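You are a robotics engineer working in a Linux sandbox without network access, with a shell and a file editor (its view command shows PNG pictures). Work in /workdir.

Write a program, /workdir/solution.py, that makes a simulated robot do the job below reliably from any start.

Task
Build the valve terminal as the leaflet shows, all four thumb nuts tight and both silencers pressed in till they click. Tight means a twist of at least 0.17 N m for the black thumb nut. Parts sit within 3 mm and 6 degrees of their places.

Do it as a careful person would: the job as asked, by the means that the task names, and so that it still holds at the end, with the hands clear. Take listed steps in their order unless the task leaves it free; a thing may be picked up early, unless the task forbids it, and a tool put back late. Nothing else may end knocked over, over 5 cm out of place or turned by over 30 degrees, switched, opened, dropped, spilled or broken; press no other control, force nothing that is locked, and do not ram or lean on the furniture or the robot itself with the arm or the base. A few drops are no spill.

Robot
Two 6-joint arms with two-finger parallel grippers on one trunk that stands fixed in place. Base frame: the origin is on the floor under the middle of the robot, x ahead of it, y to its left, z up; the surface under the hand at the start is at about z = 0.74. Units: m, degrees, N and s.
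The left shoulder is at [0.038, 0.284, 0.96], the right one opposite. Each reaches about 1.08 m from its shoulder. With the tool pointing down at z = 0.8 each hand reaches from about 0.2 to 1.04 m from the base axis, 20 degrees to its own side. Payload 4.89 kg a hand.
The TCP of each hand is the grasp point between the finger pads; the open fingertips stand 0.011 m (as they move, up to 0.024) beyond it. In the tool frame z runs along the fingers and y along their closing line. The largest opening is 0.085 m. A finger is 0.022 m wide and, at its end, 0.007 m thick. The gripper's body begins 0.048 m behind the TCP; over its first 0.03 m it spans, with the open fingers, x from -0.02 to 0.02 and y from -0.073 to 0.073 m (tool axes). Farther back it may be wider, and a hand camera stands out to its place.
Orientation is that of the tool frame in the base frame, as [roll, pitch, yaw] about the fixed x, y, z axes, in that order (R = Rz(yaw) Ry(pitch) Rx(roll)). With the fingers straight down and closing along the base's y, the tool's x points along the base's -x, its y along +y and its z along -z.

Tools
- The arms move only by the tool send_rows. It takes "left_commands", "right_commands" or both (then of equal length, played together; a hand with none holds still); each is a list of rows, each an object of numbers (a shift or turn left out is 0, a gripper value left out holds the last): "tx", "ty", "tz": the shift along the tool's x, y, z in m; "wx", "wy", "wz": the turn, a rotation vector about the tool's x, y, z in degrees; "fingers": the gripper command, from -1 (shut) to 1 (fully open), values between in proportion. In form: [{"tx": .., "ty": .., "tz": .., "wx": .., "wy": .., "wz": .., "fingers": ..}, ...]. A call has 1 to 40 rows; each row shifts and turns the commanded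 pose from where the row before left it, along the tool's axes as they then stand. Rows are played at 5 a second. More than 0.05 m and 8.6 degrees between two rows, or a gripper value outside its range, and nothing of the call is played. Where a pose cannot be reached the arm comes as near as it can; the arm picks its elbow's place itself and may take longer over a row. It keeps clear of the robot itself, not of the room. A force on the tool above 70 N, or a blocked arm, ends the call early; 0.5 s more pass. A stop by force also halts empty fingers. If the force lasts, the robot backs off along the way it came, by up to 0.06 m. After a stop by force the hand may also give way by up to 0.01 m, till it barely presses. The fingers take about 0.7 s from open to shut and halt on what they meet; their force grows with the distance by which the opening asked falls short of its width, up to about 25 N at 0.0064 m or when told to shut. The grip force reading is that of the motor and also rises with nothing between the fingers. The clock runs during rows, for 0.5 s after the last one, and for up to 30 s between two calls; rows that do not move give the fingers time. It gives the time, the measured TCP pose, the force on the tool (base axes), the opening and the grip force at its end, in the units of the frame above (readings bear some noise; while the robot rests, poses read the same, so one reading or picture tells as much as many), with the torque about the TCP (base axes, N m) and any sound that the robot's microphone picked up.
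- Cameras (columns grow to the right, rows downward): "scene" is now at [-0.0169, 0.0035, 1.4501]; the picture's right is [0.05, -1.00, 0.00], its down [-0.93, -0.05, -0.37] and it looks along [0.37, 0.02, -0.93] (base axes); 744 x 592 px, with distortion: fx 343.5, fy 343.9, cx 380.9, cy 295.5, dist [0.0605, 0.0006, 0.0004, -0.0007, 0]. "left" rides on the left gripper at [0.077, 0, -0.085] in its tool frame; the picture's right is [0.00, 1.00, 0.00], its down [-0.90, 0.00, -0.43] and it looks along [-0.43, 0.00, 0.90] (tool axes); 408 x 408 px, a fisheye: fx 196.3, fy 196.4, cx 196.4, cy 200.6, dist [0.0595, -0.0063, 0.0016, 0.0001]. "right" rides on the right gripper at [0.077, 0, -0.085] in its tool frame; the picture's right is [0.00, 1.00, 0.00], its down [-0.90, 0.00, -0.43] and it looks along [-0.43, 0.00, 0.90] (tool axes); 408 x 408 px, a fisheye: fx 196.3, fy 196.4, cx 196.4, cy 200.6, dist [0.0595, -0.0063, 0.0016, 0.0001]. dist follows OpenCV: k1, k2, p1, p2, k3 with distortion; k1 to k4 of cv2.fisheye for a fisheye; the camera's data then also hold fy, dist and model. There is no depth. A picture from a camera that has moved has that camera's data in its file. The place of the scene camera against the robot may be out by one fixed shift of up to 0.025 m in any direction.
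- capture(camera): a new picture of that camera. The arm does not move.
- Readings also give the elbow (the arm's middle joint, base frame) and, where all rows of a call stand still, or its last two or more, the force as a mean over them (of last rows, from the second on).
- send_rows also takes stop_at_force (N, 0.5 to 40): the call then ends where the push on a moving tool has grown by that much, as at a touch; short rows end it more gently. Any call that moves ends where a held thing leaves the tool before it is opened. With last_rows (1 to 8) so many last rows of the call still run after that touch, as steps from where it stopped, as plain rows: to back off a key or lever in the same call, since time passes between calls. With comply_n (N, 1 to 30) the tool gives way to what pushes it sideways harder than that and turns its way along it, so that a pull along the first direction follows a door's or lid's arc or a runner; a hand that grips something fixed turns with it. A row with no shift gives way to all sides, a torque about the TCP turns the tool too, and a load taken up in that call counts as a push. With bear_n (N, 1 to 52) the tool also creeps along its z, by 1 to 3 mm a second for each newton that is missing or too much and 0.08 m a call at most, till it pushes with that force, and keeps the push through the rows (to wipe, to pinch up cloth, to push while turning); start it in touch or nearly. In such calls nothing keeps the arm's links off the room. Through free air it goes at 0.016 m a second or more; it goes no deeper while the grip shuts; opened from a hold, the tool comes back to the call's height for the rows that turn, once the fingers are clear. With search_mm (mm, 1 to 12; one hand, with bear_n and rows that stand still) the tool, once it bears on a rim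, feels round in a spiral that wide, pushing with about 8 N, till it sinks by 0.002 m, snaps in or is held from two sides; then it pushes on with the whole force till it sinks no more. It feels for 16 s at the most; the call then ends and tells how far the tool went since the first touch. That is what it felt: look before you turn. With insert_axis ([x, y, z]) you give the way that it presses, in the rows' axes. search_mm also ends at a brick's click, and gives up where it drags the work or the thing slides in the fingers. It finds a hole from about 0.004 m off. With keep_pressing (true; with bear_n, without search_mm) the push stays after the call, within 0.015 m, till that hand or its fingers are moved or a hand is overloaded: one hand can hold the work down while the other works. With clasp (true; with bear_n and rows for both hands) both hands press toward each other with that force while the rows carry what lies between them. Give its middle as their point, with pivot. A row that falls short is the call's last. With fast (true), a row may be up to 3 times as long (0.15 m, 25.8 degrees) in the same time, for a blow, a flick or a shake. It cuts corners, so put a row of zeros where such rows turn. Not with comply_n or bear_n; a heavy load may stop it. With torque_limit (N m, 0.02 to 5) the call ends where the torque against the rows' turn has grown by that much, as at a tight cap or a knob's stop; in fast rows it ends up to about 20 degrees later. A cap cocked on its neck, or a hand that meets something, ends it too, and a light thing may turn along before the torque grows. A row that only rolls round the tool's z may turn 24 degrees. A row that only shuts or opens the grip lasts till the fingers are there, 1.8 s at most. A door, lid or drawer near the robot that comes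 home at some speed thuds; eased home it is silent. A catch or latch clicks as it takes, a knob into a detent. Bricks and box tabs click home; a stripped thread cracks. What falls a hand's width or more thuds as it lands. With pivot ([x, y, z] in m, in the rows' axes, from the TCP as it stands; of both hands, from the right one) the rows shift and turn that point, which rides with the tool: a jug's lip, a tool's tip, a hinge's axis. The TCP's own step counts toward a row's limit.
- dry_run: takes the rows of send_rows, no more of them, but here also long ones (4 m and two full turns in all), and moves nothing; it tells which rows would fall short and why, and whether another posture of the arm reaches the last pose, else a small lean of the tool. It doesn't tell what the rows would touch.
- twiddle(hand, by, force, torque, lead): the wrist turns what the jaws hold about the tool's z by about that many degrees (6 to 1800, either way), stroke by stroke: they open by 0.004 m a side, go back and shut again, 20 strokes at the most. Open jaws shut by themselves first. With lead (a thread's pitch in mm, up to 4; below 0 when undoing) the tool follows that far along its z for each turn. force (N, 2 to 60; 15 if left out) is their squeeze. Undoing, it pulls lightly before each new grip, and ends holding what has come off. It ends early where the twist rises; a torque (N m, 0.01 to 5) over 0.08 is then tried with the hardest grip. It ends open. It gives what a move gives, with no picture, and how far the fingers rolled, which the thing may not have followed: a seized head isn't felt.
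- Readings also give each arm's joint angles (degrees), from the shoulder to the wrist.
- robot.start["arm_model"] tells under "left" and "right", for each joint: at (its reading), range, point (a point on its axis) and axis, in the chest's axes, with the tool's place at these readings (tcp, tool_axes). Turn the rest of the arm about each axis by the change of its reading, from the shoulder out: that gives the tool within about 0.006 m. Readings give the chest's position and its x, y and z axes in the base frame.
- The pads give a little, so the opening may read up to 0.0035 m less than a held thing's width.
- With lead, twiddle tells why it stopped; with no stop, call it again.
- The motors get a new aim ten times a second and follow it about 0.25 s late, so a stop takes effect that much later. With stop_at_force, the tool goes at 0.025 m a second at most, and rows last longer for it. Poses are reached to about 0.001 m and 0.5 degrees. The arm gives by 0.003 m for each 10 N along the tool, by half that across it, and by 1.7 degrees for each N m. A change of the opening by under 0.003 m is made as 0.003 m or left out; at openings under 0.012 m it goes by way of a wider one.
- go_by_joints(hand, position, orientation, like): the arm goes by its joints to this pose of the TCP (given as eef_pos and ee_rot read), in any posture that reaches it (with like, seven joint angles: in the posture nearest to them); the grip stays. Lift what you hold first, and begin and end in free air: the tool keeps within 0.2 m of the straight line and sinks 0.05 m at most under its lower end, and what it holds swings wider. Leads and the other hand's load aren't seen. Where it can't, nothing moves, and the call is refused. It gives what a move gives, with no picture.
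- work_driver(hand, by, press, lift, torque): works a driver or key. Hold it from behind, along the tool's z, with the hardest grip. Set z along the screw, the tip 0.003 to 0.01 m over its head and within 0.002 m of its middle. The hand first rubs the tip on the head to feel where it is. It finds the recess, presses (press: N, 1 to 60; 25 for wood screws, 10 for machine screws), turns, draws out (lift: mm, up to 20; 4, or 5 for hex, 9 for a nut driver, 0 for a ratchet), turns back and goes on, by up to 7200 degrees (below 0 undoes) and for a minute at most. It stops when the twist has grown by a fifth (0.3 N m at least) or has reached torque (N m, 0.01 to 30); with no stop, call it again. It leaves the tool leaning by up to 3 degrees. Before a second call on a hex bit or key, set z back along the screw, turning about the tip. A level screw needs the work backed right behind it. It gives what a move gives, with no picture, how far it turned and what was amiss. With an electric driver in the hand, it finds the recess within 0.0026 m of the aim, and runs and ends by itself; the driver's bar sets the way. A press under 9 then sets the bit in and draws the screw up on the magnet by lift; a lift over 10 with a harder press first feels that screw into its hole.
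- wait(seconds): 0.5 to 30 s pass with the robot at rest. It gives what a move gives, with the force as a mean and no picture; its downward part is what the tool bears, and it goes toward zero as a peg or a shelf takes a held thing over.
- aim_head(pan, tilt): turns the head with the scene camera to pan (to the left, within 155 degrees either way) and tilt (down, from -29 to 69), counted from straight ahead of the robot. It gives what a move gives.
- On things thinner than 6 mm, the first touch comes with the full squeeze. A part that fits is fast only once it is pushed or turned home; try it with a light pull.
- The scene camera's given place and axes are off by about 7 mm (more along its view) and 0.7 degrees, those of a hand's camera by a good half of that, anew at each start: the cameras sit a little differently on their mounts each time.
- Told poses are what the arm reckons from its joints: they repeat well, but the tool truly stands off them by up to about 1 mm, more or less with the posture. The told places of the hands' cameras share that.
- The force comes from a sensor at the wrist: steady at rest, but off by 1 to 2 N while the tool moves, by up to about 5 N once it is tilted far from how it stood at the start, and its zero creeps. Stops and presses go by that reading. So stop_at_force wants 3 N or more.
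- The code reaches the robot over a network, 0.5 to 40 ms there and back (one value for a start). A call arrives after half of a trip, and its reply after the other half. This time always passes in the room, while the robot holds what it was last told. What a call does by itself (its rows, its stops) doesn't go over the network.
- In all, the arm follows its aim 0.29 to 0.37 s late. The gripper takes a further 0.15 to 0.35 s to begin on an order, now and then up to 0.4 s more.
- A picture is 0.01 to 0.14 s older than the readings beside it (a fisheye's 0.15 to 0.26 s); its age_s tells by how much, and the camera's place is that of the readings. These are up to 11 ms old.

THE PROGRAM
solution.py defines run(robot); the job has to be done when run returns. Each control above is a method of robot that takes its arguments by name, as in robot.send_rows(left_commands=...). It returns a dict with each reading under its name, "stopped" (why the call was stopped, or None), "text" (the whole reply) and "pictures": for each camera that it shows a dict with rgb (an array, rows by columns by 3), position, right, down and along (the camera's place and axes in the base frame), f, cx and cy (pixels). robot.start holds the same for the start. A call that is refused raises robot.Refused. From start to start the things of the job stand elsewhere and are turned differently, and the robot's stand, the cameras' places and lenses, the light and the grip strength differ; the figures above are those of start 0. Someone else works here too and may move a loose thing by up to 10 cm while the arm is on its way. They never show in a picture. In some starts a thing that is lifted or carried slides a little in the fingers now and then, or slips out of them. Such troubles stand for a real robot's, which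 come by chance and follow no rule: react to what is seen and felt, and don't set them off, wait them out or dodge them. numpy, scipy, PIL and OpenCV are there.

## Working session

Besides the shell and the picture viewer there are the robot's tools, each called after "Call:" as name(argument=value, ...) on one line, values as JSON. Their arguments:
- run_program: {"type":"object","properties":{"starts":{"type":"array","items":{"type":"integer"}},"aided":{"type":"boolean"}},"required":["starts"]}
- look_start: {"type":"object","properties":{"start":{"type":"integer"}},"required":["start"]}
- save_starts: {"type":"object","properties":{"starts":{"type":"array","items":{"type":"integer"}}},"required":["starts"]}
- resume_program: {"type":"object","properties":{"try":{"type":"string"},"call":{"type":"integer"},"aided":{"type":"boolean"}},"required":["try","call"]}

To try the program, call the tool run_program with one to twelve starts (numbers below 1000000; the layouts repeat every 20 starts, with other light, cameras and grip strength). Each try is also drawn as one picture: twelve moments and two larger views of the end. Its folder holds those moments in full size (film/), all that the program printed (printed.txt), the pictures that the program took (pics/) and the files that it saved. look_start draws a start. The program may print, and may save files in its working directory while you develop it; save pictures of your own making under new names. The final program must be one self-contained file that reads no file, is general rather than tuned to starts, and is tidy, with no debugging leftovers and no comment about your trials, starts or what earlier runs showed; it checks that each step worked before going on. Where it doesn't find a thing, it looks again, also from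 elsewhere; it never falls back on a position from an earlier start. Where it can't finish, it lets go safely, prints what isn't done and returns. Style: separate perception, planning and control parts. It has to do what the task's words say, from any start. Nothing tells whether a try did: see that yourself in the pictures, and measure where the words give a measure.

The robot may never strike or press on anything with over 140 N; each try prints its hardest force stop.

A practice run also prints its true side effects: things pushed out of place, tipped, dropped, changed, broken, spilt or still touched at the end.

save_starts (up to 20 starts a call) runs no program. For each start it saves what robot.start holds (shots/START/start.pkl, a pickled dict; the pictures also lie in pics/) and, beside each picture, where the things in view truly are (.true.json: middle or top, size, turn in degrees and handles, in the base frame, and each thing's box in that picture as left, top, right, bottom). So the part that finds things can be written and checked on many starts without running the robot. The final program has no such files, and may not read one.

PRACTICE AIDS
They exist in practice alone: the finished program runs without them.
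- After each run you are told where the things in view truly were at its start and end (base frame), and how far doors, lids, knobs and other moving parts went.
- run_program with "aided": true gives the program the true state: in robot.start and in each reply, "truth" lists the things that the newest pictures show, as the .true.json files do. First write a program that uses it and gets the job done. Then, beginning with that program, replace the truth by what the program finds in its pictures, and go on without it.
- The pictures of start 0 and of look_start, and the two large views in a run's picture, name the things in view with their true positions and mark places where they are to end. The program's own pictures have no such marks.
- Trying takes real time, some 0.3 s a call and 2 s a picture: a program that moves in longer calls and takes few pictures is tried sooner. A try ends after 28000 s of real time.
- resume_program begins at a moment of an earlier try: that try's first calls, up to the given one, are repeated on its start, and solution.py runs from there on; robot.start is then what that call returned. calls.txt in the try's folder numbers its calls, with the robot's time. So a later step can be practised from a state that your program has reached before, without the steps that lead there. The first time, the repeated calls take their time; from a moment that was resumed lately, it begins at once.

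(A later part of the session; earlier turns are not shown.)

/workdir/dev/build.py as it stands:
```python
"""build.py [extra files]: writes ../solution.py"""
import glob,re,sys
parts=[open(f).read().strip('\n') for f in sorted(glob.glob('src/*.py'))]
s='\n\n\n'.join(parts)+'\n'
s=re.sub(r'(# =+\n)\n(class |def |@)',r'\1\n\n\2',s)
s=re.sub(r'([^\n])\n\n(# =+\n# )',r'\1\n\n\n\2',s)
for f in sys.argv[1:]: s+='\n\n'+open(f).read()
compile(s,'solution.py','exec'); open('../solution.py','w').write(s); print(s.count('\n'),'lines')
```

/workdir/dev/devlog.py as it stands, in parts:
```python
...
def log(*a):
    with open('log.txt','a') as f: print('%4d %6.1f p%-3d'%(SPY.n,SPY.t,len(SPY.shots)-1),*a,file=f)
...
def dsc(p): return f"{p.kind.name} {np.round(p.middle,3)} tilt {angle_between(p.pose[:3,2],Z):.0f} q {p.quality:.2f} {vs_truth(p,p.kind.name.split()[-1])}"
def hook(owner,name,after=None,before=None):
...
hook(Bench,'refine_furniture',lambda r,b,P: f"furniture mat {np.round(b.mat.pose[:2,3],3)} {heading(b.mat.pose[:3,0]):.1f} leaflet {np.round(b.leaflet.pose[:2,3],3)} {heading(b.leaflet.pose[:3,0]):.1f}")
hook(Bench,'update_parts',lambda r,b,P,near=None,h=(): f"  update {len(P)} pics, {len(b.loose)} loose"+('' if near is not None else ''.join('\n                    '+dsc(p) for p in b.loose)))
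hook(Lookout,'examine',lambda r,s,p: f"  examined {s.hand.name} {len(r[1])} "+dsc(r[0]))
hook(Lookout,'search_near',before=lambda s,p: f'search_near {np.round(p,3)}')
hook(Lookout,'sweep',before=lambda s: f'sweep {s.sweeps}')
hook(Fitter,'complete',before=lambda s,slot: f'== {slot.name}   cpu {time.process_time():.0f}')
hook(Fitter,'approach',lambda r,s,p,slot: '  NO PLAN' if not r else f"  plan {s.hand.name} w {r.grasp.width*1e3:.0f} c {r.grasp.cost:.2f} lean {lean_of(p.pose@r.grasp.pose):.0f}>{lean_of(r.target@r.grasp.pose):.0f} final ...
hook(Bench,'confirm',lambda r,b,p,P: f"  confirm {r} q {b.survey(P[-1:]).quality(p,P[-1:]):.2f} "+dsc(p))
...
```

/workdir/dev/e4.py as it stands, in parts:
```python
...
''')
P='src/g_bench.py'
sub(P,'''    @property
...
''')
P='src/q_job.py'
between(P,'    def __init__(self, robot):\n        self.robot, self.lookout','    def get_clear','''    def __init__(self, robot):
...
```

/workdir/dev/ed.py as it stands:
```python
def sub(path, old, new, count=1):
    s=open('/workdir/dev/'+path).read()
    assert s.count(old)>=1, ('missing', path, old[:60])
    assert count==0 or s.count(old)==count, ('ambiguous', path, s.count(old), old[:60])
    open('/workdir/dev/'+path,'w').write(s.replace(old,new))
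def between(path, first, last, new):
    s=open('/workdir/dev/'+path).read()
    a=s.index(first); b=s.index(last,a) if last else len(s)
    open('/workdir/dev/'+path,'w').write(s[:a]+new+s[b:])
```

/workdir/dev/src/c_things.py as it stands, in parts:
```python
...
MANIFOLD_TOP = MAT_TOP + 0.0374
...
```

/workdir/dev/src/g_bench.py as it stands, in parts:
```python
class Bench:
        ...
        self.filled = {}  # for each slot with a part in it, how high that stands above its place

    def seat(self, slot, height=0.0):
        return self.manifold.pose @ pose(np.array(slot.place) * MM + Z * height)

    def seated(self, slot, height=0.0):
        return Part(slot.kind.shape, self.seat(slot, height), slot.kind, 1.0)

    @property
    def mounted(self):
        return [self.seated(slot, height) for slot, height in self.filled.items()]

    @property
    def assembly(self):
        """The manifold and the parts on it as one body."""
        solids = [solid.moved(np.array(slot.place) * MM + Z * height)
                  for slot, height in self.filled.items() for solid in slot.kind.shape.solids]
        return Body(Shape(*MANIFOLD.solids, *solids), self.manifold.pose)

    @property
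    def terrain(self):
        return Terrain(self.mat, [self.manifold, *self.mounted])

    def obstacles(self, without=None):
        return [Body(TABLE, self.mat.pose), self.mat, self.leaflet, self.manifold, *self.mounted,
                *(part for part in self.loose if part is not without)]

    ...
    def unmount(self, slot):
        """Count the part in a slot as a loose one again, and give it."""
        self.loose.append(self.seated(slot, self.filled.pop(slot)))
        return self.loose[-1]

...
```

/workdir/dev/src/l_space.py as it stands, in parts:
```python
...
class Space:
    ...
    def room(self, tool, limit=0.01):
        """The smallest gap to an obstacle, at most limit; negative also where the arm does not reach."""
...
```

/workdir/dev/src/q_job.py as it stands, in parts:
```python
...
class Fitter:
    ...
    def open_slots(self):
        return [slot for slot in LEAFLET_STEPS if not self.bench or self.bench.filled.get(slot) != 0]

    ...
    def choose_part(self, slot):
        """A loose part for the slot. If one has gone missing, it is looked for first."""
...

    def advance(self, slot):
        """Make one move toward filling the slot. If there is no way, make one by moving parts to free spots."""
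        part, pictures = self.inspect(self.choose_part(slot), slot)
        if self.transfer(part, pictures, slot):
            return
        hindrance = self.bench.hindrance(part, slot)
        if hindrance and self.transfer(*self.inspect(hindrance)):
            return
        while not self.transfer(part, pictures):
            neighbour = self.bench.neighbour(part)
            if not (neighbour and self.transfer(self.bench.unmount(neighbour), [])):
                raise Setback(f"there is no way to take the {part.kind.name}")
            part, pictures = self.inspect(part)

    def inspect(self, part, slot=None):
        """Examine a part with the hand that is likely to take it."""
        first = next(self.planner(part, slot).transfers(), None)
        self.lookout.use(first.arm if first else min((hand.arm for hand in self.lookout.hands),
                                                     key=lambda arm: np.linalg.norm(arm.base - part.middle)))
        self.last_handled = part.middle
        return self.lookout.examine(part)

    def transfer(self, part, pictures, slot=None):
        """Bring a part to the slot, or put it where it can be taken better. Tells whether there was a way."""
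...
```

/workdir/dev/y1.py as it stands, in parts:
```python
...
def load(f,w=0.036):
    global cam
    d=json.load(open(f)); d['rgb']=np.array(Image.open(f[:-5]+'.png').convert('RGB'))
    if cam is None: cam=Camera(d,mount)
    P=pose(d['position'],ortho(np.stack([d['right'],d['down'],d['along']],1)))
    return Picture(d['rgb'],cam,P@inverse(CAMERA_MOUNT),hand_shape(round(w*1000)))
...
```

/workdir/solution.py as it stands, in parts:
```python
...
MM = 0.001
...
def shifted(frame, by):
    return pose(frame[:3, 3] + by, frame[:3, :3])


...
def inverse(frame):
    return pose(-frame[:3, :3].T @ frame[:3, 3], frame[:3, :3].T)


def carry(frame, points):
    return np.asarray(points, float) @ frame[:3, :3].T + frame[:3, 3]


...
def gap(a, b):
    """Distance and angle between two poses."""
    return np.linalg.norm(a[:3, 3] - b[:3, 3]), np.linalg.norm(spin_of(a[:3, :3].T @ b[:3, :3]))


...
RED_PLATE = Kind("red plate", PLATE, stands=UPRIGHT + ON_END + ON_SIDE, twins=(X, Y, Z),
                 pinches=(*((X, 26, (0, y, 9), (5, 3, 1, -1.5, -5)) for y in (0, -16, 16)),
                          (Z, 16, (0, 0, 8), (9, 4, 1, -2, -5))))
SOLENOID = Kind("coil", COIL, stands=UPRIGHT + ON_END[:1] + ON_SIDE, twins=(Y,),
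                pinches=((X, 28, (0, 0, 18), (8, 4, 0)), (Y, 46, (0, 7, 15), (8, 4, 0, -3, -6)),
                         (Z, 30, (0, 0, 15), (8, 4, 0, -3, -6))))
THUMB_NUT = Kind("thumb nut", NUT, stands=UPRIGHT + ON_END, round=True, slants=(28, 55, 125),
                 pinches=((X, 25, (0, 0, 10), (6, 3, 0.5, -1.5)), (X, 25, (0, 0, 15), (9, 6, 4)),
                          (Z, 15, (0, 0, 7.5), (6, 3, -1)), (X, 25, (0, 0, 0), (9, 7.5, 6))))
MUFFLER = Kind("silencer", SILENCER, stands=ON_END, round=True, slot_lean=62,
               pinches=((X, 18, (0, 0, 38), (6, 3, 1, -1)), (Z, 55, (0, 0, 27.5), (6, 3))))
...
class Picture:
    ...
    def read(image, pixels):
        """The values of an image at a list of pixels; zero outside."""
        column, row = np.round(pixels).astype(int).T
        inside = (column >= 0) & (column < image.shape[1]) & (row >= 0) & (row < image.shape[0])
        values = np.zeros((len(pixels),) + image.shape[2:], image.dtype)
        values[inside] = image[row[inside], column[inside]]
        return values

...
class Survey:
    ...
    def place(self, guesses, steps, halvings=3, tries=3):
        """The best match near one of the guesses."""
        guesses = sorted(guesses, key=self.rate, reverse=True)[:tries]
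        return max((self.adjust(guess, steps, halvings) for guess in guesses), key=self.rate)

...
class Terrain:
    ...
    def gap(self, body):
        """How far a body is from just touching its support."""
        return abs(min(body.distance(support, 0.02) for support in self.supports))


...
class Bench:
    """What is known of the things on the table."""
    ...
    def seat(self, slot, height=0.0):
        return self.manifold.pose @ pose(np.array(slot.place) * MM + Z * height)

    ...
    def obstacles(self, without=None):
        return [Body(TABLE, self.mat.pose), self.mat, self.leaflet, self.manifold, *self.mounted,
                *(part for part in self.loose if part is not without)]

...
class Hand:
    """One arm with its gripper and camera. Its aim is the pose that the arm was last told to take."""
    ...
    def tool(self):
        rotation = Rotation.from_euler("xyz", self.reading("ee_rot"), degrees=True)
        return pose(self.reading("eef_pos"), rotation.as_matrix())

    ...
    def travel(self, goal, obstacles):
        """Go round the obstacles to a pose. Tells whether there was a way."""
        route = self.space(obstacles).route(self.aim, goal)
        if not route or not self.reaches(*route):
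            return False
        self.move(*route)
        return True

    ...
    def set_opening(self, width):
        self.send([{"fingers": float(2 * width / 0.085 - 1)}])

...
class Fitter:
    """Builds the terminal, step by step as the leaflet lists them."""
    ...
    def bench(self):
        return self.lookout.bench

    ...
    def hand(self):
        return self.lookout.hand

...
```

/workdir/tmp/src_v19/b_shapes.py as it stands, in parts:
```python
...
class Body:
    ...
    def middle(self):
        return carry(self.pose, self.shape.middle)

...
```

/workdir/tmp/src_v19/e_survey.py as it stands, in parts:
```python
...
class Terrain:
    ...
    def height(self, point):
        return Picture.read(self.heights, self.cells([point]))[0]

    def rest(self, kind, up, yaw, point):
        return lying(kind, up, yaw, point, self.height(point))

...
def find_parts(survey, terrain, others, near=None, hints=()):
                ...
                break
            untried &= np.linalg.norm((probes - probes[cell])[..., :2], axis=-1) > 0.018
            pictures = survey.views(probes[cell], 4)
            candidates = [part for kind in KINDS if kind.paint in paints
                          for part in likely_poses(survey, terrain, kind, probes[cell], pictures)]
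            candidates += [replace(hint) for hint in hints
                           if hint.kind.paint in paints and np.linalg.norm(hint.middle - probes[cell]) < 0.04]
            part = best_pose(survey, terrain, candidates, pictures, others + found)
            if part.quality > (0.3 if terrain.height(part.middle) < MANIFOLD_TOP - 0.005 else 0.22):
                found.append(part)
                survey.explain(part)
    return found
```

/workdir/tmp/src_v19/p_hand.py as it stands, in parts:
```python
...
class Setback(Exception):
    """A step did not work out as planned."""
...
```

```bash
cd /workdir/dev; python - <<'EOF'
from ed import *
sub('devlog.py',"hook(Fitter,'complete',before=lambda s,slot: f'== {slot.name}   cpu {time.process_time():.0f}')","hook(Fitter,'work_on',before=lambda s,slot: f'== {slot.name}   cpu {time.process_time():.0f}')\nhook(Bench,'neighbour',lambda r,*a: f'  neighbour {r and r.name}')")
sub('devlog.py','''f"  plan {s.hand.name} w {r.grasp.width*1e3:.0f} c''','''f"  plan {s.hand.name} w {r.grasp.width*1e3:.0f}/{r.grasp.opening*1e3:.0f} c''')
sub('devlog.py','''hook(Bench,'update_parts',lambda r,b,P,near=None,h=(): f"  update {len(P)} pics, {len(b.loose)} loose"+('' if near is not None else ''.join('\\n                    '+dsc(p) for p in b.loose)))''',
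'''_up=Bench.update_parts
def _update(b,P,near=None,h=()):
    old=list(b.loose); SPY.shots[-1].setdefault('updates',[]).append(dict(ids=[p.id for p in P],mounts=[p.camera.mount for p in P],teals=[p.camera.teal for p in P],near=near,M=b.manifold.pose,B=b.mat.pose,L=b.leaflet.pose,filled={s.name:v for s,v in b.filled.items()},loose=[(p.kind.name,p.pose,p.quality) for p in old],hints=[(p.kind.name,p.pose) for p in h]))
    _up(b,P,near,h)
    log(f"  update {len(P)} pics, {len(b.loose)} loose"+''.join('\\n                    '+dsc(p) for p in b.loose if p not in old and not h))
Bench.update_parts=_update
_pic=Hand.picture
def _picture(s):
    p=_pic(s); p.id=len(SPY.shots)-1; return p
Hand.picture=_picture''')
EOF
cat > dropper.py <<'EOF'

# ---- development harness: lets go of parts over the assembly, to practise getting them back
_co=Fitter.carry_over; RNG=None; DROPS=collections.Counter()
def _carry(s,frame,height):
    global RNG
    RNG=RNG or np.random.default_rng(int(abs(s.robot.start['left_eef_pos'][0])*1e4+abs(s.robot.start['right_eef_pos'][1])*1e7))
    ok=_co(s,frame,height); slot=s.open_slots[0]; hand=s.hand
    chance={THUMB_NUT:0.75,MUFFLER:0.5,RED_PLATE:0.4,SOLENOID:0.25}.get(slot.kind,0.3)
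    if ok and gap(frame,s.bench.seat(slot))[0]<0.002 and DROPS[slot]<1 and (DROPS.update([slot]) or RNG.random()<chance):
        M=s.bench.manifold.pose; here=carry(inverse(M),carry(hand.aim,hand.load.middle))
        if slot.kind is THUMB_NUT: x=RNG.choice([c for c in (-78,-26,26) if c>slot.place[0]-30 or slot.place[0]==52])+RNG.uniform(-10,10)
        elif slot.kind is MUFFLER: x=RNG.uniform(60,115)
        else: x=slot.place[0]+RNG.uniform(-35,20)
        goal=shifted(hand.aim,M[:3,:3]@np.array([x*MM-here[0],RNG.uniform(-0.025,0.03)-here[1],0]))
        if hand.travel(goal,s.bench.obstacles()):
            s.last_handled=hand.tool[:3,3]; log('DROP',slot.name,np.round(carry(inverse(M),carry(hand.aim,hand.load.middle))*1e3))
            hand.set_opening(hand.width+0.008)
    return ok
Fitter.carry_over=_carry
EOF
python build.py devlog.py dropper.py; python -c "
import ast;ast.parse(open('/workdir/solution.py').read())"; cat fake.py | head -30; cat rl.py
```

```text
2178 lines
# kinematic stand-in for quick checks of planning code
import pickle,json,numpy as np,sys,os
from scipy.spatial.transform import Rotation as R
class Fake:
    class Refused(Exception): pass
    def __init__(s,n):
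        s.start=pickle.load(open(f'/workdir/shots/{n}/start.pkl','rb')); T=json.load(open(f'/workdir/shots/{n}/pics/000_scene.true.json'))
        s.T=T if isinstance(T,list) else T.get('things',T); s.now={k:v for k,v in s.start.items() if k!='pictures'}; s.now['stopped']=None; s.n=0; s.start['truth']=s.T
    def send_rows(s,**a):
        for h in('left','right'):
            for r in a.get(h+'_commands',[]):
                t=np.array([r.get(k,0) for k in('tx','ty','tz')]); w=np.array([r.get(k,0) for k in('wx','wy','wz')]); assert np.linalg.norm(t)<=0.05 and np.linalg.norm(w)<=8.6,(t,w)
                Q=R.from_euler('xyz',s.now[h+'_ee_rot'],degrees=True); s.now[h+'_eef_pos']=s.now[h+'_eef_pos']+Q.apply(t); s.now[h+'_ee_rot']=(Q*R.from_rotvec(w,degrees=True)).as_euler('xyz',degrees=True); s.now['t']+=0.2
        s.now['t']+=0.5; return dict(s.now)
    def aim_head(s,**a): return dict(s.now)
    def dry_run(s,**a): return {}
    def capture(s,camera): s.n+=1; return dict(pictures={camera:{}},truth=s.T)
if __name__=='__main__':
    sys.path.insert(0,'/workdir'); os.chdir('/workdir/tmp'); import solution
    for n in map(int,sys.argv[1:]): f=Fake(n); solution.run(f); print(n,'pictures',f.n)
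exec(open('lab.py').read())
K={k.name:k for k in KINDS}
class Run:
    def __init__(s,name):
        s.dir=glob.glob(f'/workdir/runs/{name}*')[0]; s.S=pickle.load(open(s.dir+'/shots.pkl','rb')); s.cams={}
        for x in s.S:
            if x['cam'] not in s.cams: s.cams[x['cam']]=Camera(x,np.eye(4) if x['cam']=='scene' else CAMERA_MOUNT)
            if 'mount' in x: s.cams[x['cam']].mount=x['mount']
    def pic(s,i):
        x=s.S[i]; h=x['cam']
        if h=='scene': return Picture(x['rgb'],s.cams[h],pose(x['position'],ortho(np.stack([x['right'],x['down'],x['along']],1))))
        return Picture(x['rgb'],s.cams[h],tool_of(x['read'],h),hand_shape(round((x['load'][3] if 'load' in x else x['read'][h+'_width'])*1000)))
    def truth(s,i,word,near):
        T=[t for t in s.S[i]['truth'] if word in t['name']]
        return min(T,key=lambda t:np.linalg.norm(np.array(t['centre'])-near)) if T else None
```

```bash
cd /workdir/dev; cat > e5.py <<'EOF'
from ed import *
P='src/q_job.py'
between(P,'    def advance(','    def inspect(','''    def advance(self, slot):
        """Make one move toward filling the slot, or else one that makes room. The manifold is cleared first."""
        part = self.choose_part(slot)
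        if self.bench.stray:
            return self.dig_out(self.bench.stray)
        part, pictures = self.inspect(part, slot)
        if not self.transfer(part, pictures, slot):
            hindrance = self.bench.hindrance(part, slot)
            if not (hindrance and self.transfer(*self.inspect(hindrance))):
                self.dig_out(part)

    def dig_out(self, part):
        """Bring a part to a free spot, or else take off an unfastened part that is mounted beside it."""
        if not self.transfer(*self.inspect(part)):
            neighbour = self.bench.neighbour(part)
            if not (neighbour and self.transfer(self.bench.unmount(neighbour), [])):
                raise Setback(f"there is no way to take the {part.kind.name}")

''')
sub('src/g_bench.py','''    def obstacles(self, without=None):''','''    @property
    def stray(self):
        """The highest of the loose parts that lie on the manifold; None if there are none."""
        terrain = self.terrain
        strays = [part for part in self.loose if terrain.is_raised(part.middle)]
        return max(strays, key=lambda part: part.middle[2], default=None)

    def obstacles(self, without=None):''')
P='src/e_survey.py'
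sub(P,'''    def rest(self, kind''','''    def is_raised(self, point):
        return self.height(point) > MANIFOLD_TOP - 0.005

    def rest(self, kind''')
sub(P,"(0.3 if terrain.height(part.middle) < MANIFOLD_TOP - 0.005 else 0.22)","(0.22 if terrain.is_raised(part.middle) else 0.3)")
EOF
python e5.py; python build.py devlog.py dropper.py; grep -n "load d\|SETBACK" ../runs/024_start24/log.txt | head -20
```

```text
2192 lines
27: 136  201.1 p26    load d [0. 0. 0.] [0. 0. 0.] [err [-0.8  0.  18. ] yaw -0.2 tilt 0.4/1]
29: 140  205.2 p27    load d [-0.2  0.  13.4] [ 0.  -3.1 -0. ] [err [-0.9 -0.1  5.3] yaw 0.3 tilt 3.0/1]
42: 177  261.8 p27  SETBACK the blue valve does not slide down
44: 182  268.5 p27  SETBACK the blue valve slipped out of the fingers
52: 222  323.0 p34    load d [0. 0. 0.] [0. 0. 0.] [err [-1.   0.3  0.2] yaw 0.0 tilt 0.1/0]
54: 229  330.2 p35    load d [0. 0. 0.] [0. 0. 0.] [err [-1.3 -0.5  0.3] yaw 0.0 tilt 0.1/0]
66: 262  381.6 p40    load d [0. 0. 0.] [0. 0. 0.] [err [-0.9  0.2  0.3] yaw 0.1 tilt 0.1/0]
68: 266  385.6 p41    load d [0. 0. 0.] [0. 0. 0.] [err [-0.6  0.2  0.6] yaw -0.0 tilt 0.1/0]
81: 307  454.2 p48    load d [0.  0.  3.6] [-0.  -1.7 -0. ] [err [-0.9 -0.3  0.2] yaw 0.0 tilt 1.8/2]
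83: 311  458.2 p49    load d [0. 0. 0.] [0. 0. 0.] [err [-0.1 -0.3  0.3] yaw 0.0 tilt 0.1/0]
96: 353  525.9 p56    load d [0. 0. 0.] [0. 0. 0.] [err [-0.9 -0.1  0.3] yaw 0.4 tilt 0.3/1]
98: 357  531.6 p57    load d [0. 0. 0.] [0. 0. 0.] [err [-0.5 -0.6 -0.7] yaw -0.1 tilt 0.2/0]
126: 458  690.0 p72    load d [0. 0. 0.] [0. 0. 0.] [err [ 0.1 -0.3  0. ] yaw 0.0 tilt 0.4/0]
128: 462  694.0 p73    load d [0. 0. 0.] [0. 0. 0.] [err [-0.4 -0.6  0.2] yaw 0.5 tilt 0.4/1]
140: 494  739.8 p78    load d [0. 0. 0.] [0. 0. 0.] [err [-0.7 -0.1 -0. ] yaw 0.2 tilt 0.3/0]
142: 498  743.8 p79    load d [0. 0. 0.] [0. 0. 0.] [err [-0.7 -0.4 -0.2] yaw 0.2 tilt 0.3/0]
162: 567  853.7 p89    load d [0. 0. 0.] [0. 0. 0.] [err [-0.1 -0.5  0.8] yaw 0.3 tilt 0.2/0]
164: 574  860.9 p90    load d [0. 0. 0.] [0. 0. 0.] [err [ 0.5 -0.4  0.3] yaw 0.3 tilt 0.3/0]
184: 640  963.7 p100   load d [0. 0. 0.] [0. 0. 0.] [err [-0.2 -0.3 -0.4] yaw -50.8 tilt 0.2/1]
186: 644  969.2 p101   load d [0. 0. 0.] [0. 0. 0.] [err [-0.  -0.2 -0.3] yaw -50.8 tilt 0.2/1]
```

Call:
run_program(starts=[21,22,23,27,28,30,33], aided=true)

```text
start 21: the program ran to its end; ended at 3229 s after 1764 calls; force stops 0; side effects: none; picture: runs/025_start21/film.png
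truly, at the start (base frame, m): valve manifold middle [0.52, 0.049, 0.806], turned 96.0 degrees; blue valve middle [0.656, 0.231, 0.774], turned 141.0 degrees; solenoid coil middle [0.522, 0.401, 0.767], turned -25.0 degrees; green valve middle [0.671, -0.032, 0.774], turned 60.0 degrees; solenoid coil middle [0.615, 0.39, 0.767], turned -120.0 degrees; orange valve middle [0.63, 0.479, 0.772], turned -10.0 degrees; solenoid coil middle [0.396, 0.191, 0.767], turned 28.0 degrees; red blanking plate middle [0.664, -0.321, 0.76], turned -12.0 degrees; black thumb nut middle [0.559, -0.26, 0.759], turned -105.0 degrees; black thumb nut middle [0.396, -0.032, 0.759], turned -149.0 degrees; black thumb nut middle [0.59, -0.192, 0.759], turned -157.0 degrees; black thumb nut middle [0.438, -0.258, 0.759], turned 144.0 degrees; white silencer middle [0.465, -0.201, 0.779], turned 4.0 degrees; white silencer middle [0.687, 0.046, 0.779], turned -78.0 degrees; valve terminal board middle [0.542, 0.063, 0.755], turned -88.0 degrees; valve terminal leaflet middle [0.83, 0.185, 0.873], turned -91.0 degrees
truly, at the end (base frame, m): valve manifold middle [0.52, 0.049, 0.806], turned 96.0 degrees; blue valve middle [0.532, -0.054, 0.812], turned 96.0 degrees; solenoid coil middle [0.527, -0.157, 0.767], turned 90.0 degrees; green valve middle [0.639, 0.086, 0.774], turned 120.0 degrees; solenoid coil middle [0.489, 0.046, 0.835], turned 96.0 degrees; orange valve middle [0.521, 0.049, 0.812], turned 96.0 degrees; solenoid coil middle [0.501, -0.058, 0.835], turned 96.0 degrees; red blanking plate middle [0.515, 0.1, 0.798], turned 96.0 degrees; black thumb nut middle [0.559, -0.26, 0.759], turned -105.0 degrees; black thumb nut middle [0.549, -0.027, 0.803], turned -175.0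 degrees; black thumb nut middle [0.59, -0.192, 0.759], turned -157.0 degrees; black thumb nut middle [0.438, -0.258, 0.759], turned 144.0 degrees; white silencer middle [0.465, -0.201, 0.779], turned 4.0 degrees; white silencer middle [0.697, 0.015, 0.761], turned -163.0 degrees
blue valve: the blue valve slipped out of the fingers
orange valve: the orange valve slipped out of the fingers
orange valve: the orange valve is no longer where it was seen
orange valve: the orange valve is no longer where it was seen
orange valve: the orange valve slipped out of the fingers
red plate: the red plate slipped out of the fingers
coil on the green valve: the coil slipped out of the fingers
coil on the green valve: the coil slipped out of the fingers
coil on the orange valve: the coil slipped out of the fingers
thumb nut on the red plate: the thumb nut slipped out of the fingers
green valve: the thumb nut has moved
green valve: the thumb nut has moved
green valve: the thumb nut has moved
green valve: the thumb nut has moved
green valve: the thumb nut has moved
green valve: the thumb nut has moved
green valve: the thumb nut has moved
green valve: the thumb nut has moved
green valve: the thumb nut has moved
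green valve: the thumb nut has moved
green valve: the thumb nut has moved
green valve: the thumb nut has moved
green valve: the thumb nut has moved
green valve: the thumb nut has moved
green valve: the thumb nut has moved
green valve: the thumb nut has moved
green valve: the thumb nut has moved
green valve: the thumb nut has moved
green valve: the thumb nut has moved
Stopping: the green valve could not be fitted
Not done: green valve, coil on the green valve, thumb nut on the red plate, thumb nut on the blue valve, thumb nut on the green valve, thumb nut on the orange valve, silencer 1, silencer 2

start 22: the program ran to its end; ended at 3638 s after 1695 calls; force stops 0; side effects: none; picture: runs/025_start22/film.png
truly, at the start (base frame, m): valve manifold middle [0.437, -0.14, 0.806], turned -89.0 degrees; blue valve middle [0.451, 0.136, 0.774], turned -84.0 degrees; solenoid coil middle [0.242, -0.149, 0.767], turned -135.0 degrees; green valve middle [0.333, 0.192, 0.774], turned -87.0 degrees; solenoid coil middle [0.242, 0.152, 0.767], turned -39.0 degrees; orange valve middle [0.472, 0.243, 0.774], turned -22.0 degrees; solenoid coil middle [0.54, 0.186, 0.767], turned -97.0 degrees; red blanking plate middle [0.416, -0.371, 0.76], turned -46.0 degrees; black thumb nut middle [0.244, -0.068, 0.759], turned -5.0 degrees; black thumb nut middle [0.311, -0.167, 0.759], turned 163.0 degrees; black thumb nut middle [0.539, -0.281, 0.759], turned 76.0 degrees; black thumb nut middle [0.259, -0.24, 0.759], turned 80.0 degrees; white silencer middle [0.53, -0.158, 0.779], turned -50.0 degrees; white silencer middle [0.488, -0.547, 0.767], turned -143.0 degrees; valve terminal leaflet middle [0.672, -0.186, 0.873], turned -91.0 degrees; valve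 terminal board middle [0.387, -0.141, 0.755], turned -89.0 degrees
truly, at the end (base frame, m): valve manifold middle [0.437, -0.14, 0.806], turned -89.0 degrees; blue valve middle [0.436, -0.035, 0.812], turned -88.0 degrees; solenoid coil middle [0.481, 0.121, 0.767], turned -90.0 degrees; green valve middle [0.402, 0.079, 0.774], turned -60.0 degrees; solenoid coil middle [0.491, -0.359, 0.767], turned -90.0 degrees; orange valve middle [0.437, -0.14, 0.812], turned -89.0 degrees; solenoid coil middle [0.466, -0.036, 0.835], turned -89.0 degrees; red blanking plate middle [0.439, -0.192, 0.798], turned -89.0 degrees; black thumb nut middle [0.411, -0.113, 0.797], turned -16.0 degrees; black thumb nut middle [0.463, -0.191, 0.813], turned 165.0 degrees; black thumb nut middle [0.399, 0.199, 0.759], turned -15.0 degrees; black thumb nut middle [0.259, -0.24, 0.759], turned 80.0 degrees; white silencer middle [0.53, -0.158, 0.779], turned -50.0 degrees; white silencer middle [0.488, -0.547, 0.767], turned -143.0 degrees
coil on the blue valve: the coil slipped out of the fingers
coil on the orange valve: the coil slipped out of the fingers
thumb nut on the red plate: the thumb nut slipped out of the fingers
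thumb nut on the red plate: the thumb nut has moved
thumb nut on the blue valve: the thumb nut slipped out of the fingers
green valve: the thumb nut has moved
green valve: the thumb nut has moved
green valve: the thumb nut has moved
green valve: the thumb nut has moved
green valve: the thumb nut has moved
green valve: the thumb nut has moved
green valve: the thumb nut has moved
green valve: the thumb nut has moved
green valve: the thumb nut has moved
green valve: the thumb nut has moved
green valve: the thumb nut has moved
green valve: the thumb nut has moved
green valve: the thumb nut has moved
green valve: the thumb nut has moved
green valve: the thumb nut has moved
green valve: the thumb nut has moved
green valve: the thumb nut has moved
green valve: the thumb nut has moved
Stopping: the green valve could not be fitted
Not done: green valve, coil on the green valve, coil on the orange valve, thumb nut on the blue valve, thumb nut on the green valve, thumb nut on the orange valve, silencer 1, silencer 2

start 23: the program ran to its end; ended at 3912 s after 2290 calls; force stops 0; side effects: none; picture: runs/025_start23/film.png
truly, at the start (base frame, m): valve manifold middle [0.583, 0.08, 0.806], turned -90.0 degrees; blue valve middle [0.634, 0.297, 0.774], turned 95.0 degrees; solenoid coil middle [0.592, 0.347, 0.767], turned 80.0 degrees; green valve middle [0.409, 0.226, 0.774], turned -141.0 degrees; solenoid coil middle [0.487, 0.235, 0.767], turned -177.0 degrees; orange valve middle [0.461, 0.31, 0.774], turned -100.0 degrees; solenoid coil middle [0.435, 0.117, 0.767], turned 107.0 degrees; red blanking plate middle [0.393, -0.116, 0.76], turned -26.0 degrees; black thumb nut middle [0.451, -0.33, 0.752], turned 111.0 degrees; black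 thumb nut middle [0.632, -0.279, 0.759], turned 34.0 degrees; black thumb nut middle [0.544, -0.132, 0.759], turned 15.0 degrees; black thumb nut middle [0.487, 0.019, 0.759], turned 36.0 degrees; white silencer middle [0.688, -0.165, 0.779], turned -88.0 degrees; white silencer middle [0.406, -0.015, 0.779], turned 77.0 degrees; valve terminal board middle [0.533, 0.08, 0.755], turned -90.0 degrees; valve terminal leaflet middle [0.864, 0.011, 0.873], turned -83.0 degrees
truly, at the end (base frame, m): valve manifold middle [0.583, 0.08, 0.806], turned -90.0 degrees; blue valve middle [0.583, 0.184, 0.812], turned -90.0 degrees; solenoid coil middle [0.615, 0.079, 0.835], turned -90.0 degrees; green valve middle [0.583, 0.132, 0.812], turned -90.0 degrees; solenoid coil middle [0.614, 0.185, 0.835], turned -89.0 degrees; orange valve middle [0.583, 0.08, 0.812], turned -90.0 degrees; solenoid coil middle [0.613, 0.132, 0.835], turned -90.0 degrees; red blanking plate middle [0.583, 0.028, 0.798], turned -90.0 degrees; black thumb nut middle [0.607, 0.08, 0.857], turned 14.0 degrees; black thumb nut middle [0.607, 0.132, 0.857], turned -7.0 degrees; black thumb nut middle [0.607, 0.028, 0.813], turned 21.0 degrees; black thumb nut middle [0.607, 0.184, 0.857], turned 148.0 degrees; white silencer middle [0.608, -0.03, 0.82], turned -88.0 degrees; white silencer middle [0.558, -0.03, 0.82], turned 79.0 degrees
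thumb nut on the red plate: the thumb nut slipped out of the fingers
thumb nut on the blue valve: the thumb nut slipped out of the fingers
orange valve: the thumb nut did not come between the fingers
thumb nut on the green valve: the thumb nut slipped out of the fingers
thumb nut on the orange valve: the thumb nut slipped out of the fingers
orange valve: there is no way to take the thumb nut
orange valve: there is no way to take the thumb nut
orange valve: there is no way to take the thumb nut
The valve terminal is built.

start 27: the program ran to its end; ended at 3671 s after 2201 calls; force stops 21, the hardest at 109 N; side effects: none; picture: runs/025_start27/film.png
truly, at the start (base frame, m): valve manifold middle [0.439, -0.016, 0.806], turned 20.0 degrees; blue valve middle [0.428, 0.213, 0.774], turned -5.0 degrees; solenoid coil middle [0.333, 0.193, 0.767], turned -101.0 degrees; green valve middle [0.583, 0.158, 0.774], turned -128.0 degrees; solenoid coil middle [0.451, 0.355, 0.767], turned 135.0 degrees; orange valve middle [0.356, 0.334, 0.774], turned 91.0 degrees; solenoid coil middle [0.495, 0.177, 0.767], turned 22.0 degrees; red blanking plate middle [0.463, -0.403, 0.76], turned 116.0 degrees; black thumb nut middle [0.525, -0.188, 0.759], turned -21.0 degrees; black thumb nut middle [0.468, -0.294, 0.759], turned -67.0 degrees; black thumb nut middle [0.32, -0.308, 0.759], turned -132.0 degrees; black thumb nut middle [0.315, -0.411, 0.759], turned -130.0 degrees; white silencer middle [0.505, -0.326, 0.779], turned -94.0 degrees; white silencer middle [0.323, -0.209, 0.779], turned 98.0 degrees; valve terminal board middle [0.451, -0.037, 0.755], turned -93.0 degrees; valve terminal leaflet middle [0.791, -0.084, 0.873], turned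 -100.0 degrees
truly, at the end (base frame, m): valve manifold middle [0.44, -0.016, 0.806], turned 20.0 degrees; blue valve middle [0.342, -0.051, 0.812], turned 20.0 degrees; solenoid coil middle [0.331, -0.021, 0.835], turned 20.0 degrees; green valve middle [0.391, -0.033, 0.812], turned 20.0 degrees; solenoid coil middle [0.43, 0.013, 0.835], turned 20.0 degrees; orange valve middle [0.44, -0.016, 0.812], turned 20.0 degrees; solenoid coil middle [0.381, -0.004, 0.835], turned 19.0 degrees; red blanking plate middle [0.489, 0.001, 0.798], turned 20.0 degrees; black thumb nut middle [0.481, 0.025, 0.813], turned -94.0 degrees; black thumb nut middle [0.383, -0.011, 0.857], turned -68.0 degrees; black thumb nut middle [0.334, -0.028, 0.857], turned -31.0 degrees; black thumb nut middle [0.432, 0.007, 0.857], turned -136.0 degrees; white silencer middle [0.535, 0.045, 0.82], turned -81.0 degrees; white silencer middle [0.537, -0.019, 0.799], turned 174.0 degrees
thumb nut on the red plate: the thumb nut slipped out of the fingers
thumb nut on the blue valve: the thumb nut slipped out of the fingers
thumb nut on the green valve: the thumb nut slipped out of the fingers
thumb nut on the orange valve: the thumb nut slipped out of the fingers
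silencer 1: the silencer slipped out of the fingers
silencer 2: the arm did not get where it was sent
silencer 2: the arm did not get where it was sent
silencer 2: the arm did not get where it was sent
silencer 2: the arm did not get where it was sent
silencer 2: the arm did not get where it was sent
silencer 2: the arm did not get where it was sent
silencer 2: the arm did not get where it was sent
silencer 2: the arm did not get where it was sent
silencer 2: the arm did not get where it was sent
silencer 2: the arm did not get where it was sent
silencer 2: the arm did not get where it was sent
silencer 2: the arm did not get where it was sent
silencer 2: the arm did not get where it was sent
silencer 2: the arm did not get where it was sent
silencer 2: the arm did not get where it was sent
silencer 2: the arm did not get where it was sent
silencer 2: the arm did not get where it was sent
silencer 2: the arm did not get where it was sent
silencer 2: the arm did not get where it was sent
silencer 2: the arm did not get where it was sent
Stopping: the silencer 2 could not be fitted
Not done: silencer 2

start 28: the program ran to its end; ended at 759 s after 431 calls; force stops 0; side effects: none; picture: runs/025_start28/film.png
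truly, at the start (base frame, m): valve manifold middle [0.512, 0.051, 0.806], turned 174.0 degrees; blue valve middle [0.431, 0.41, 0.774], turned -9.0 degrees; solenoid coil middle [0.588, 0.405, 0.767], turned -86.0 degrees; green valve middle [0.626, 0.276, 0.774], turned 101.0 degrees; solenoid coil middle [0.635, 0.329, 0.767], turned 96.0 degrees; orange valve middle [0.352, 0.404, 0.774], turned -172.0 degrees; solenoid coil middle [0.4, 0.187, 0.767], turned -34.0 degrees; red blanking plate middle [0.385, -0.073, 0.76], turned -86.0 degrees; black thumb nut middle [0.642, -0.076, 0.759], turned 159.0 degrees; black thumb nut middle [0.605, -0.17, 0.759], turned -6.0 degrees; black thumb nut middle [0.604, -0.319, 0.759], turned 105.0 degrees; black thumb nut middle [0.589, -0.241, 0.759], turned 90.0 degrees; white silencer middle [0.408, -0.318, 0.779], turned -48.0 degrees; white silencer middle [0.362, -0.165, 0.779], turned 6.0 degrees; valve terminal leaflet middle [0.817, -0.076, 0.873], turned -97.0 degrees; valve terminal board middle [0.483, 0.01, 0.755], turned -89.0 degrees
truly, at the end (base frame, m): valve manifold middle [0.512, 0.051, 0.806], turned 174.0 degrees; blue valve middle [0.616, 0.041, 0.812], turned 174.0 degrees; solenoid coil middle [0.588, 0.405, 0.767], turned -86.0 degrees; green valve middle [0.589, 0.037, 0.812], turned 174.0 degrees; solenoid coil middle [0.635, 0.329, 0.767], turned 96.0 degrees; orange valve middle [0.352, 0.404, 0.774], turned -172.0 degrees; solenoid coil middle [0.4, 0.187, 0.767], turned -34.0 degrees; red blanking plate middle [0.385, -0.073, 0.76], turned -86.0 degrees; black thumb nut middle [0.642, -0.076, 0.759], turned 159.0 degrees; black thumb nut middle [0.605, -0.17, 0.759], turned -6.0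 degrees; black thumb nut middle [0.604, -0.319, 0.759], turned 105.0 degrees; black thumb nut middle [0.589, -0.241, 0.759], turned 90.0 degrees; white silencer middle [0.408, -0.318, 0.779], turned -48.0 degrees; white silencer middle [0.362, -0.165, 0.779], turned 6.0 degrees
green valve: the green valve slipped out of the fingers
green valve: there is no way to take the green valve
blue valve: there is no way to take the green valve
blue valve: there is no way to take the green valve
blue valve: there is no way to take the green valve
blue valve: there is no way to take the green valve
blue valve: there is no way to take the green valve
blue valve: there is no way to take the green valve
blue valve: there is no way to take the green valve
blue valve: there is no way to take the green valve
blue valve: there is no way to take the green valve
blue valve: there is no way to take the green valve
blue valve: there is no way to take the green valve
blue valve: there is no way to take the green valve
blue valve: there is no way to take the green valve
blue valve: there is no way to take the green valve
blue valve: there is no way to take the green valve
blue valve: there is no way to take the green valve
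blue valve: there is no way to take the green valve
blue valve: there is no way to take the green valve
blue valve: there is no way to take the green valve
Stopping: the blue valve could not be fitted
Not done: blue valve, green valve, orange valve, red plate, coil on the blue valve, coil on the green valve, coil on the orange valve, thumb nut on the red plate, thumb nut on the blue valve, thumb nut on the green valve, thumb nut on the orange valve, silencer 1, silencer 2

start 30: the program ran to its end; ended at 4119 s after 2499 calls; force stops 0; side effects: none; picture: runs/025_start30/film.png
truly, at the start (base frame, m): valve manifold middle [0.736, -0.053, 0.806], turned -89.0 degrees; blue valve middle [0.601, 0.074, 0.774], turned -129.0 degrees; solenoid coil middle [0.658, 0.313, 0.767], turned 68.0 degrees; green valve middle [0.752, 0.157, 0.774], turned -93.0 degrees; solenoid coil middle [0.827, 0.114, 0.767], turned 3.0 degrees; orange valve middle [0.759, 0.311, 0.774], turned -148.0 degrees; solenoid coil middle [0.572, 0.34, 0.767], turned -167.0 degrees; red blanking plate middle [0.829, -0.442, 0.76], turned 102.0 degrees; black thumb nut middle [0.535, -0.251, 0.759], turned 136.0 degrees; black thumb nut middle [0.842, -0.357, 0.759], turned -16.0 degrees; black thumb nut middle [0.556, -0.161, 0.759], turned 153.0 degrees; black thumb nut middle [0.785, -0.316, 0.759], turned 68.0 degrees; white silencer middle [0.613, -0.068, 0.779], turned -153.0 degrees; white silencer middle [0.855, -0.183, 0.767], turned 37.0 degrees; valve terminal board middle [0.686, -0.054, 0.755], turned -89.0 degrees
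truly, at the end (base frame, m): valve manifold middle [0.737, -0.053, 0.806], turned -89.0 degrees; blue valve middle [0.735, 0.052, 0.812], turned -89.0 degrees; solenoid coil middle [0.766, 0.0, 0.835], turned -90.0 degrees; green valve middle [0.736, -0.001, 0.812], turned -88.0 degrees; solenoid coil middle [0.766, 0.051, 0.835], turned -89.0 degrees; orange valve middle [0.737, -0.053, 0.812], turned -89.0 degrees; solenoid coil middle [0.768, -0.053, 0.835], turned -89.0 degrees; red blanking plate middle [0.737, -0.105, 0.798], turned -88.0 degrees; black thumb nut middle [0.759, 0.0, 0.857], turned 126.0 degrees; black thumb nut middle [0.761, -0.052, 0.857], turned 11.0 degrees; black thumb nut middle [0.758, 0.052, 0.857], turned -130.0 degrees; black thumb nut middle [0.762, -0.104, 0.813], turned 97.0 degrees; white silencer middle [0.705, -0.076, 0.799], turned -88.0 degrees; white silencer middle [0.764, -0.162, 0.82], turned 32.0 degrees; valve terminal leaflet middle [1.02, -0.068, 0.873], turned -84.0 degrees; valve terminal board middle [0.686, -0.054, 0.755], turned -89.0 degrees
blue valve: the blue valve slipped out of the fingers
blue valve: the blue valve slipped out of the fingers
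green valve: the green valve slipped out of the fingers
coil on the blue valve: the coil slipped out of the fingers
coil on the green valve: the coil slipped out of the fingers
coil on the green valve: the coil slipped out of the fingers
coil on the orange valve: the coil slipped out of the fingers
thumb nut on the red plate: the thumb nut slipped out of the fingers
orange valve: the thumb nut slipped out of the fingers
thumb nut on the orange valve: the thumb nut slipped out of the fingers
silencer 2: the silencer slipped out of the fingers
silencer 2: no silencer can be found
silencer 2: no silencer can be found
silencer 2: no silencer can be found
silencer 2: no silencer can be found
silencer 2: no silencer can be found
silencer 2: no silencer can be found
silencer 2: no silencer can be found
silencer 2: no silencer can be found
silencer 2: no silencer can be found
silencer 2: no silencer can be found
silencer 2: no silencer can be found
silencer 2: no silencer can be found
silencer 2: no silencer can be found
silencer 2: no silencer can be found
silencer 2: no silencer can be found
silencer 2: no silencer can be found
silencer 2: no silencer can be found
silencer 2: no silencer can be found
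silencer 2: no silencer can be found
Stopping: the silencer 2 could not be fitted
there is no way to park the arm
Not done: silencer 2

start 33: the program ran to its end; ended at 209 s after 132 calls; force stops 0; side effects: none; picture: runs/025_start33/film.png
truly, at the start (base frame, m): valve manifold middle [0.745, 0.017, 0.806], turned -89.0 degrees; blue valve middle [0.602, 0.075, 0.774], turned -87.0 degrees; solenoid coil middle [0.668, 0.299, 0.767], turned 114.0 degrees; green valve middle [0.843, 0.126, 0.774], turned 7.0 degrees; solenoid coil middle [0.863, 0.313, 0.763], turned 101.0 degrees; orange valve middle [0.726, 0.397, 0.774], turned 68.0 degrees; solenoid coil middle [0.593, 0.281, 0.767], turned -55.0 degrees; red blanking plate middle [0.558, -0.229, 0.76], turned 155.0 degrees; black thumb nut middle [0.644, 0.006, 0.759], turned -174.0 degrees; black thumb nut middle [0.677, -0.361, 0.759], turned -94.0 degrees; black thumb nut middle [0.574, -0.108, 0.759], turned 118.0 degrees; black thumb nut middle [0.638, -0.037, 0.759], turned 7.0 degrees; white silencer middle [0.739, -0.341, 0.779], turned -84.0 degrees; white silencer middle [0.821, -0.338, 0.779], turned 68.0 degrees; valve terminal board middle [0.695, 0.016, 0.755], turned -89.0 degrees
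truly, at the end (base frame, m): valve manifold middle [0.745, 0.017, 0.806], turned -89.0 degrees; blue valve middle [0.602, 0.075, 0.774], turned -87.0 degrees; solenoid coil middle [0.668, 0.299, 0.767], turned 114.0 degrees; green valve middle [0.843, 0.126, 0.774], turned 7.0 degrees; solenoid coil middle [0.863, 0.313, 0.763], turned 101.0 degrees; orange valve middle [0.726, 0.397, 0.774], turned 68.0 degrees; solenoid coil middle [0.593, 0.281, 0.767], turned -55.0 degrees; red blanking plate middle [0.558, -0.229, 0.76], turned 155.0 degrees; black thumb nut middle [0.644, 0.006, 0.759], turned -174.0 degrees; black thumb nut middle [0.677, -0.361, 0.759], turned -94.0 degrees; black thumb nut middle [0.574, -0.108, 0.759], turned 118.0 degrees; black thumb nut middle [0.638, -0.037, 0.759], turned 7.0 degrees; white silencer middle [0.739, -0.341, 0.779], turned -84.0 degrees; white silencer middle [0.821, -0.338, 0.779], turned 68.0 degrees; valve terminal leaflet middle [1.033, 0.065, 0.873], turned -98.0 degrees; valve terminal board middle [0.695, 0.016, 0.755], turned -89.0 degrees
blue valve: there is no way to park the arm
blue valve: there is no way to park the arm
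blue valve: there is no way to park the arm
blue valve: there is no way to park the arm
blue valve: there is no way to park the arm
blue valve: there is no way to park the arm
blue valve: there is no way to park the arm
blue valve: there is no way to park the arm
blue valve: there is no way to park the arm
blue valve: there is no way to park the arm
blue valve: there is no way to park the arm
blue valve: there is no way to park the arm
blue valve: there is no way to park the arm
blue valve: there is no way to park the arm
blue valve: there is no way to park the arm
blue valve: there is no way to park the arm
blue valve: there is no way to park the arm
blue valve: there is no way to park the arm
blue valve: there is no way to park the arm
blue valve: there is no way to park the arm
Stopping: the blue valve could not be fitted
there is no way to park the arm
Not done: blue valve, green valve, orange valve, red plate, coil on the blue valve, coil on the green valve, coil on the orange valve, thumb nut on the red plate, thumb nut on the blue valve, thumb nut on the green valve, thumb nut on the orange valve, silencer 1, silencer 2
```

```bash
cd /workdir/runs; head -40 025_start33/log.txt | cut -c1-260; tail -5 025_start33/calls.txt | cut -c1-400
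```

```text
  29   44.1 p5   calibrate 5 share 0.66 mount [ 1.3 -0.9 -5.9] [-0.38  0.52 -0.04] [err [-0.6 -0.2 -0.1] yaw 0.4 tilt 0.0/0]
  29   44.1 p5   furniture mat [0.692 0.014] -89.0 leaflet [1.034 0.066] -97.5
  51   78.3 p10  calibrate 5 share 0.56 mount [ 1.2 -2.8  0.5] [-0.14 -0.11 -0.34] [err [ 0.  -0.3 -0.1] yaw -0.1 tilt 0.0/0]
  51   78.3 p10  furniture mat [0.695 0.016] -88.8 leaflet [1.034 0.064] -97.8
  51   78.3 p10  sweep 0
 111  143.5 p22  furniture mat [0.694 0.016] -88.8 leaflet [1.033 0.065] -97.8
 111  143.5 p22    update 12 pics, 13 loose
                    blue valve [0.601 0.075 0.774] tilt 0 q 0.80 [err [-1.   0.2 -0.1] yaw -0.1 tilt 0.0/0]
                    green valve [0.843 0.127 0.774] tilt 0 q 0.78 [err [ 0.2  0.5 -0.3] yaw -0.3 tilt 0.0/0]
                    orange valve [0.724 0.397 0.776] tilt 0 q 0.79 [err [-2.4  0.4  1.8] yaw 0.5 tilt 0.0/0]
                    red plate [ 0.559 -0.229  0.759] tilt 0 q 0.88 [err [ 0.7  0.2 -0.7] yaw 0.8 tilt 0.0/0]
                    coil [0.667 0.3   0.767] tilt 0 q 0.76 [err [-1.   0.7  0.2] yaw 1.1 tilt 0.0/0]
                    coil [0.592 0.28  0.767] tilt 0 q 0.68 [err [-1.1 -0.9  0.2] yaw 0.2 tilt 0.0/0]
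                    coil [0.861 0.313 0.764] tilt 21 q 0.53 [err [-2.5 -0.1  0.9] yaw 0.7 tilt 20.9/21]
                    silencer [ 0.821 -0.338  0.779] tilt 0 q 0.79 [err [-0.3  0.3 -0.3] yaw -136.1 tilt 0.0/0]
                    thumb nut [ 0.677 -0.361  0.758] tilt 0 q 0.65 [err [ 0.   0.3 -0.9] yaw -83.4 tilt 0.0/0]
                    thumb nut [ 0.574 -0.107  0.758] tilt 0 q 0.64 [err [-0.2  0.5 -0.8] yaw 7.6 tilt 0.0/0]
                    thumb nut [0.643 0.006 0.757] tilt 0 q 0.64 [err [-0.9  0.  -1.7] yaw 26.9 tilt 0.0/0]
                    thumb nut [ 0.638 -0.037  0.758] tilt 0 q 0.69 [err [-0.4 -0.1 -1.4] yaw 175.3 tilt 0.0/0]
                    silencer [ 0.739 -0.34   0.779] tilt 0 q 0.88 [err [-0.3  0.6 -0.3] yaw -97.4 tilt 0.0/0]
 111  143.5 p22  == blue valve   cpu 65
 111  143.5 p22  SETBACK there is no way to park the arm
 113  176.8 p22  == blue valve   cpu 66
 113  176.8 p22  SETBACK there is no way to park the arm
 114  178.3 p22  == blue valve   cpu 66
 114  178.3 p22  SETBACK there is no way to park the arm
 115  179.8 p22  == blue valve   cpu 67
 115  179.8 p22  SETBACK there is no way to park the arm
 116  181.4 p22  == blue valve   cpu 67
 116  181.4 p22  SETBACK there is no way to park the arm
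 117  183.4 p22  == blue valve   cpu 68
 117  183.4 p22  SETBACK there is no way to park the arm
 118  185.5 p22  == blue valve   cpu 69
 118  185.5 p22  SETBACK there is no way to park the arm
 119  187.4 p22  == blue valve   cpu 70
 119  187.4 p22  SETBACK there is no way to park the arm
 120  189.0 p22  == blue valve   cpu 71
 120  189.0 p22  SETBACK there is no way to park the arm
 121  191.0 p22  == blue valve   cpu 72
 121  191.0 p22  SETBACK there is no way to park the arm
128 202.5 s wait
129 204.3 s wait
130 205.8 s wait
131 207.6 s wait
132 209.5 s wait
```

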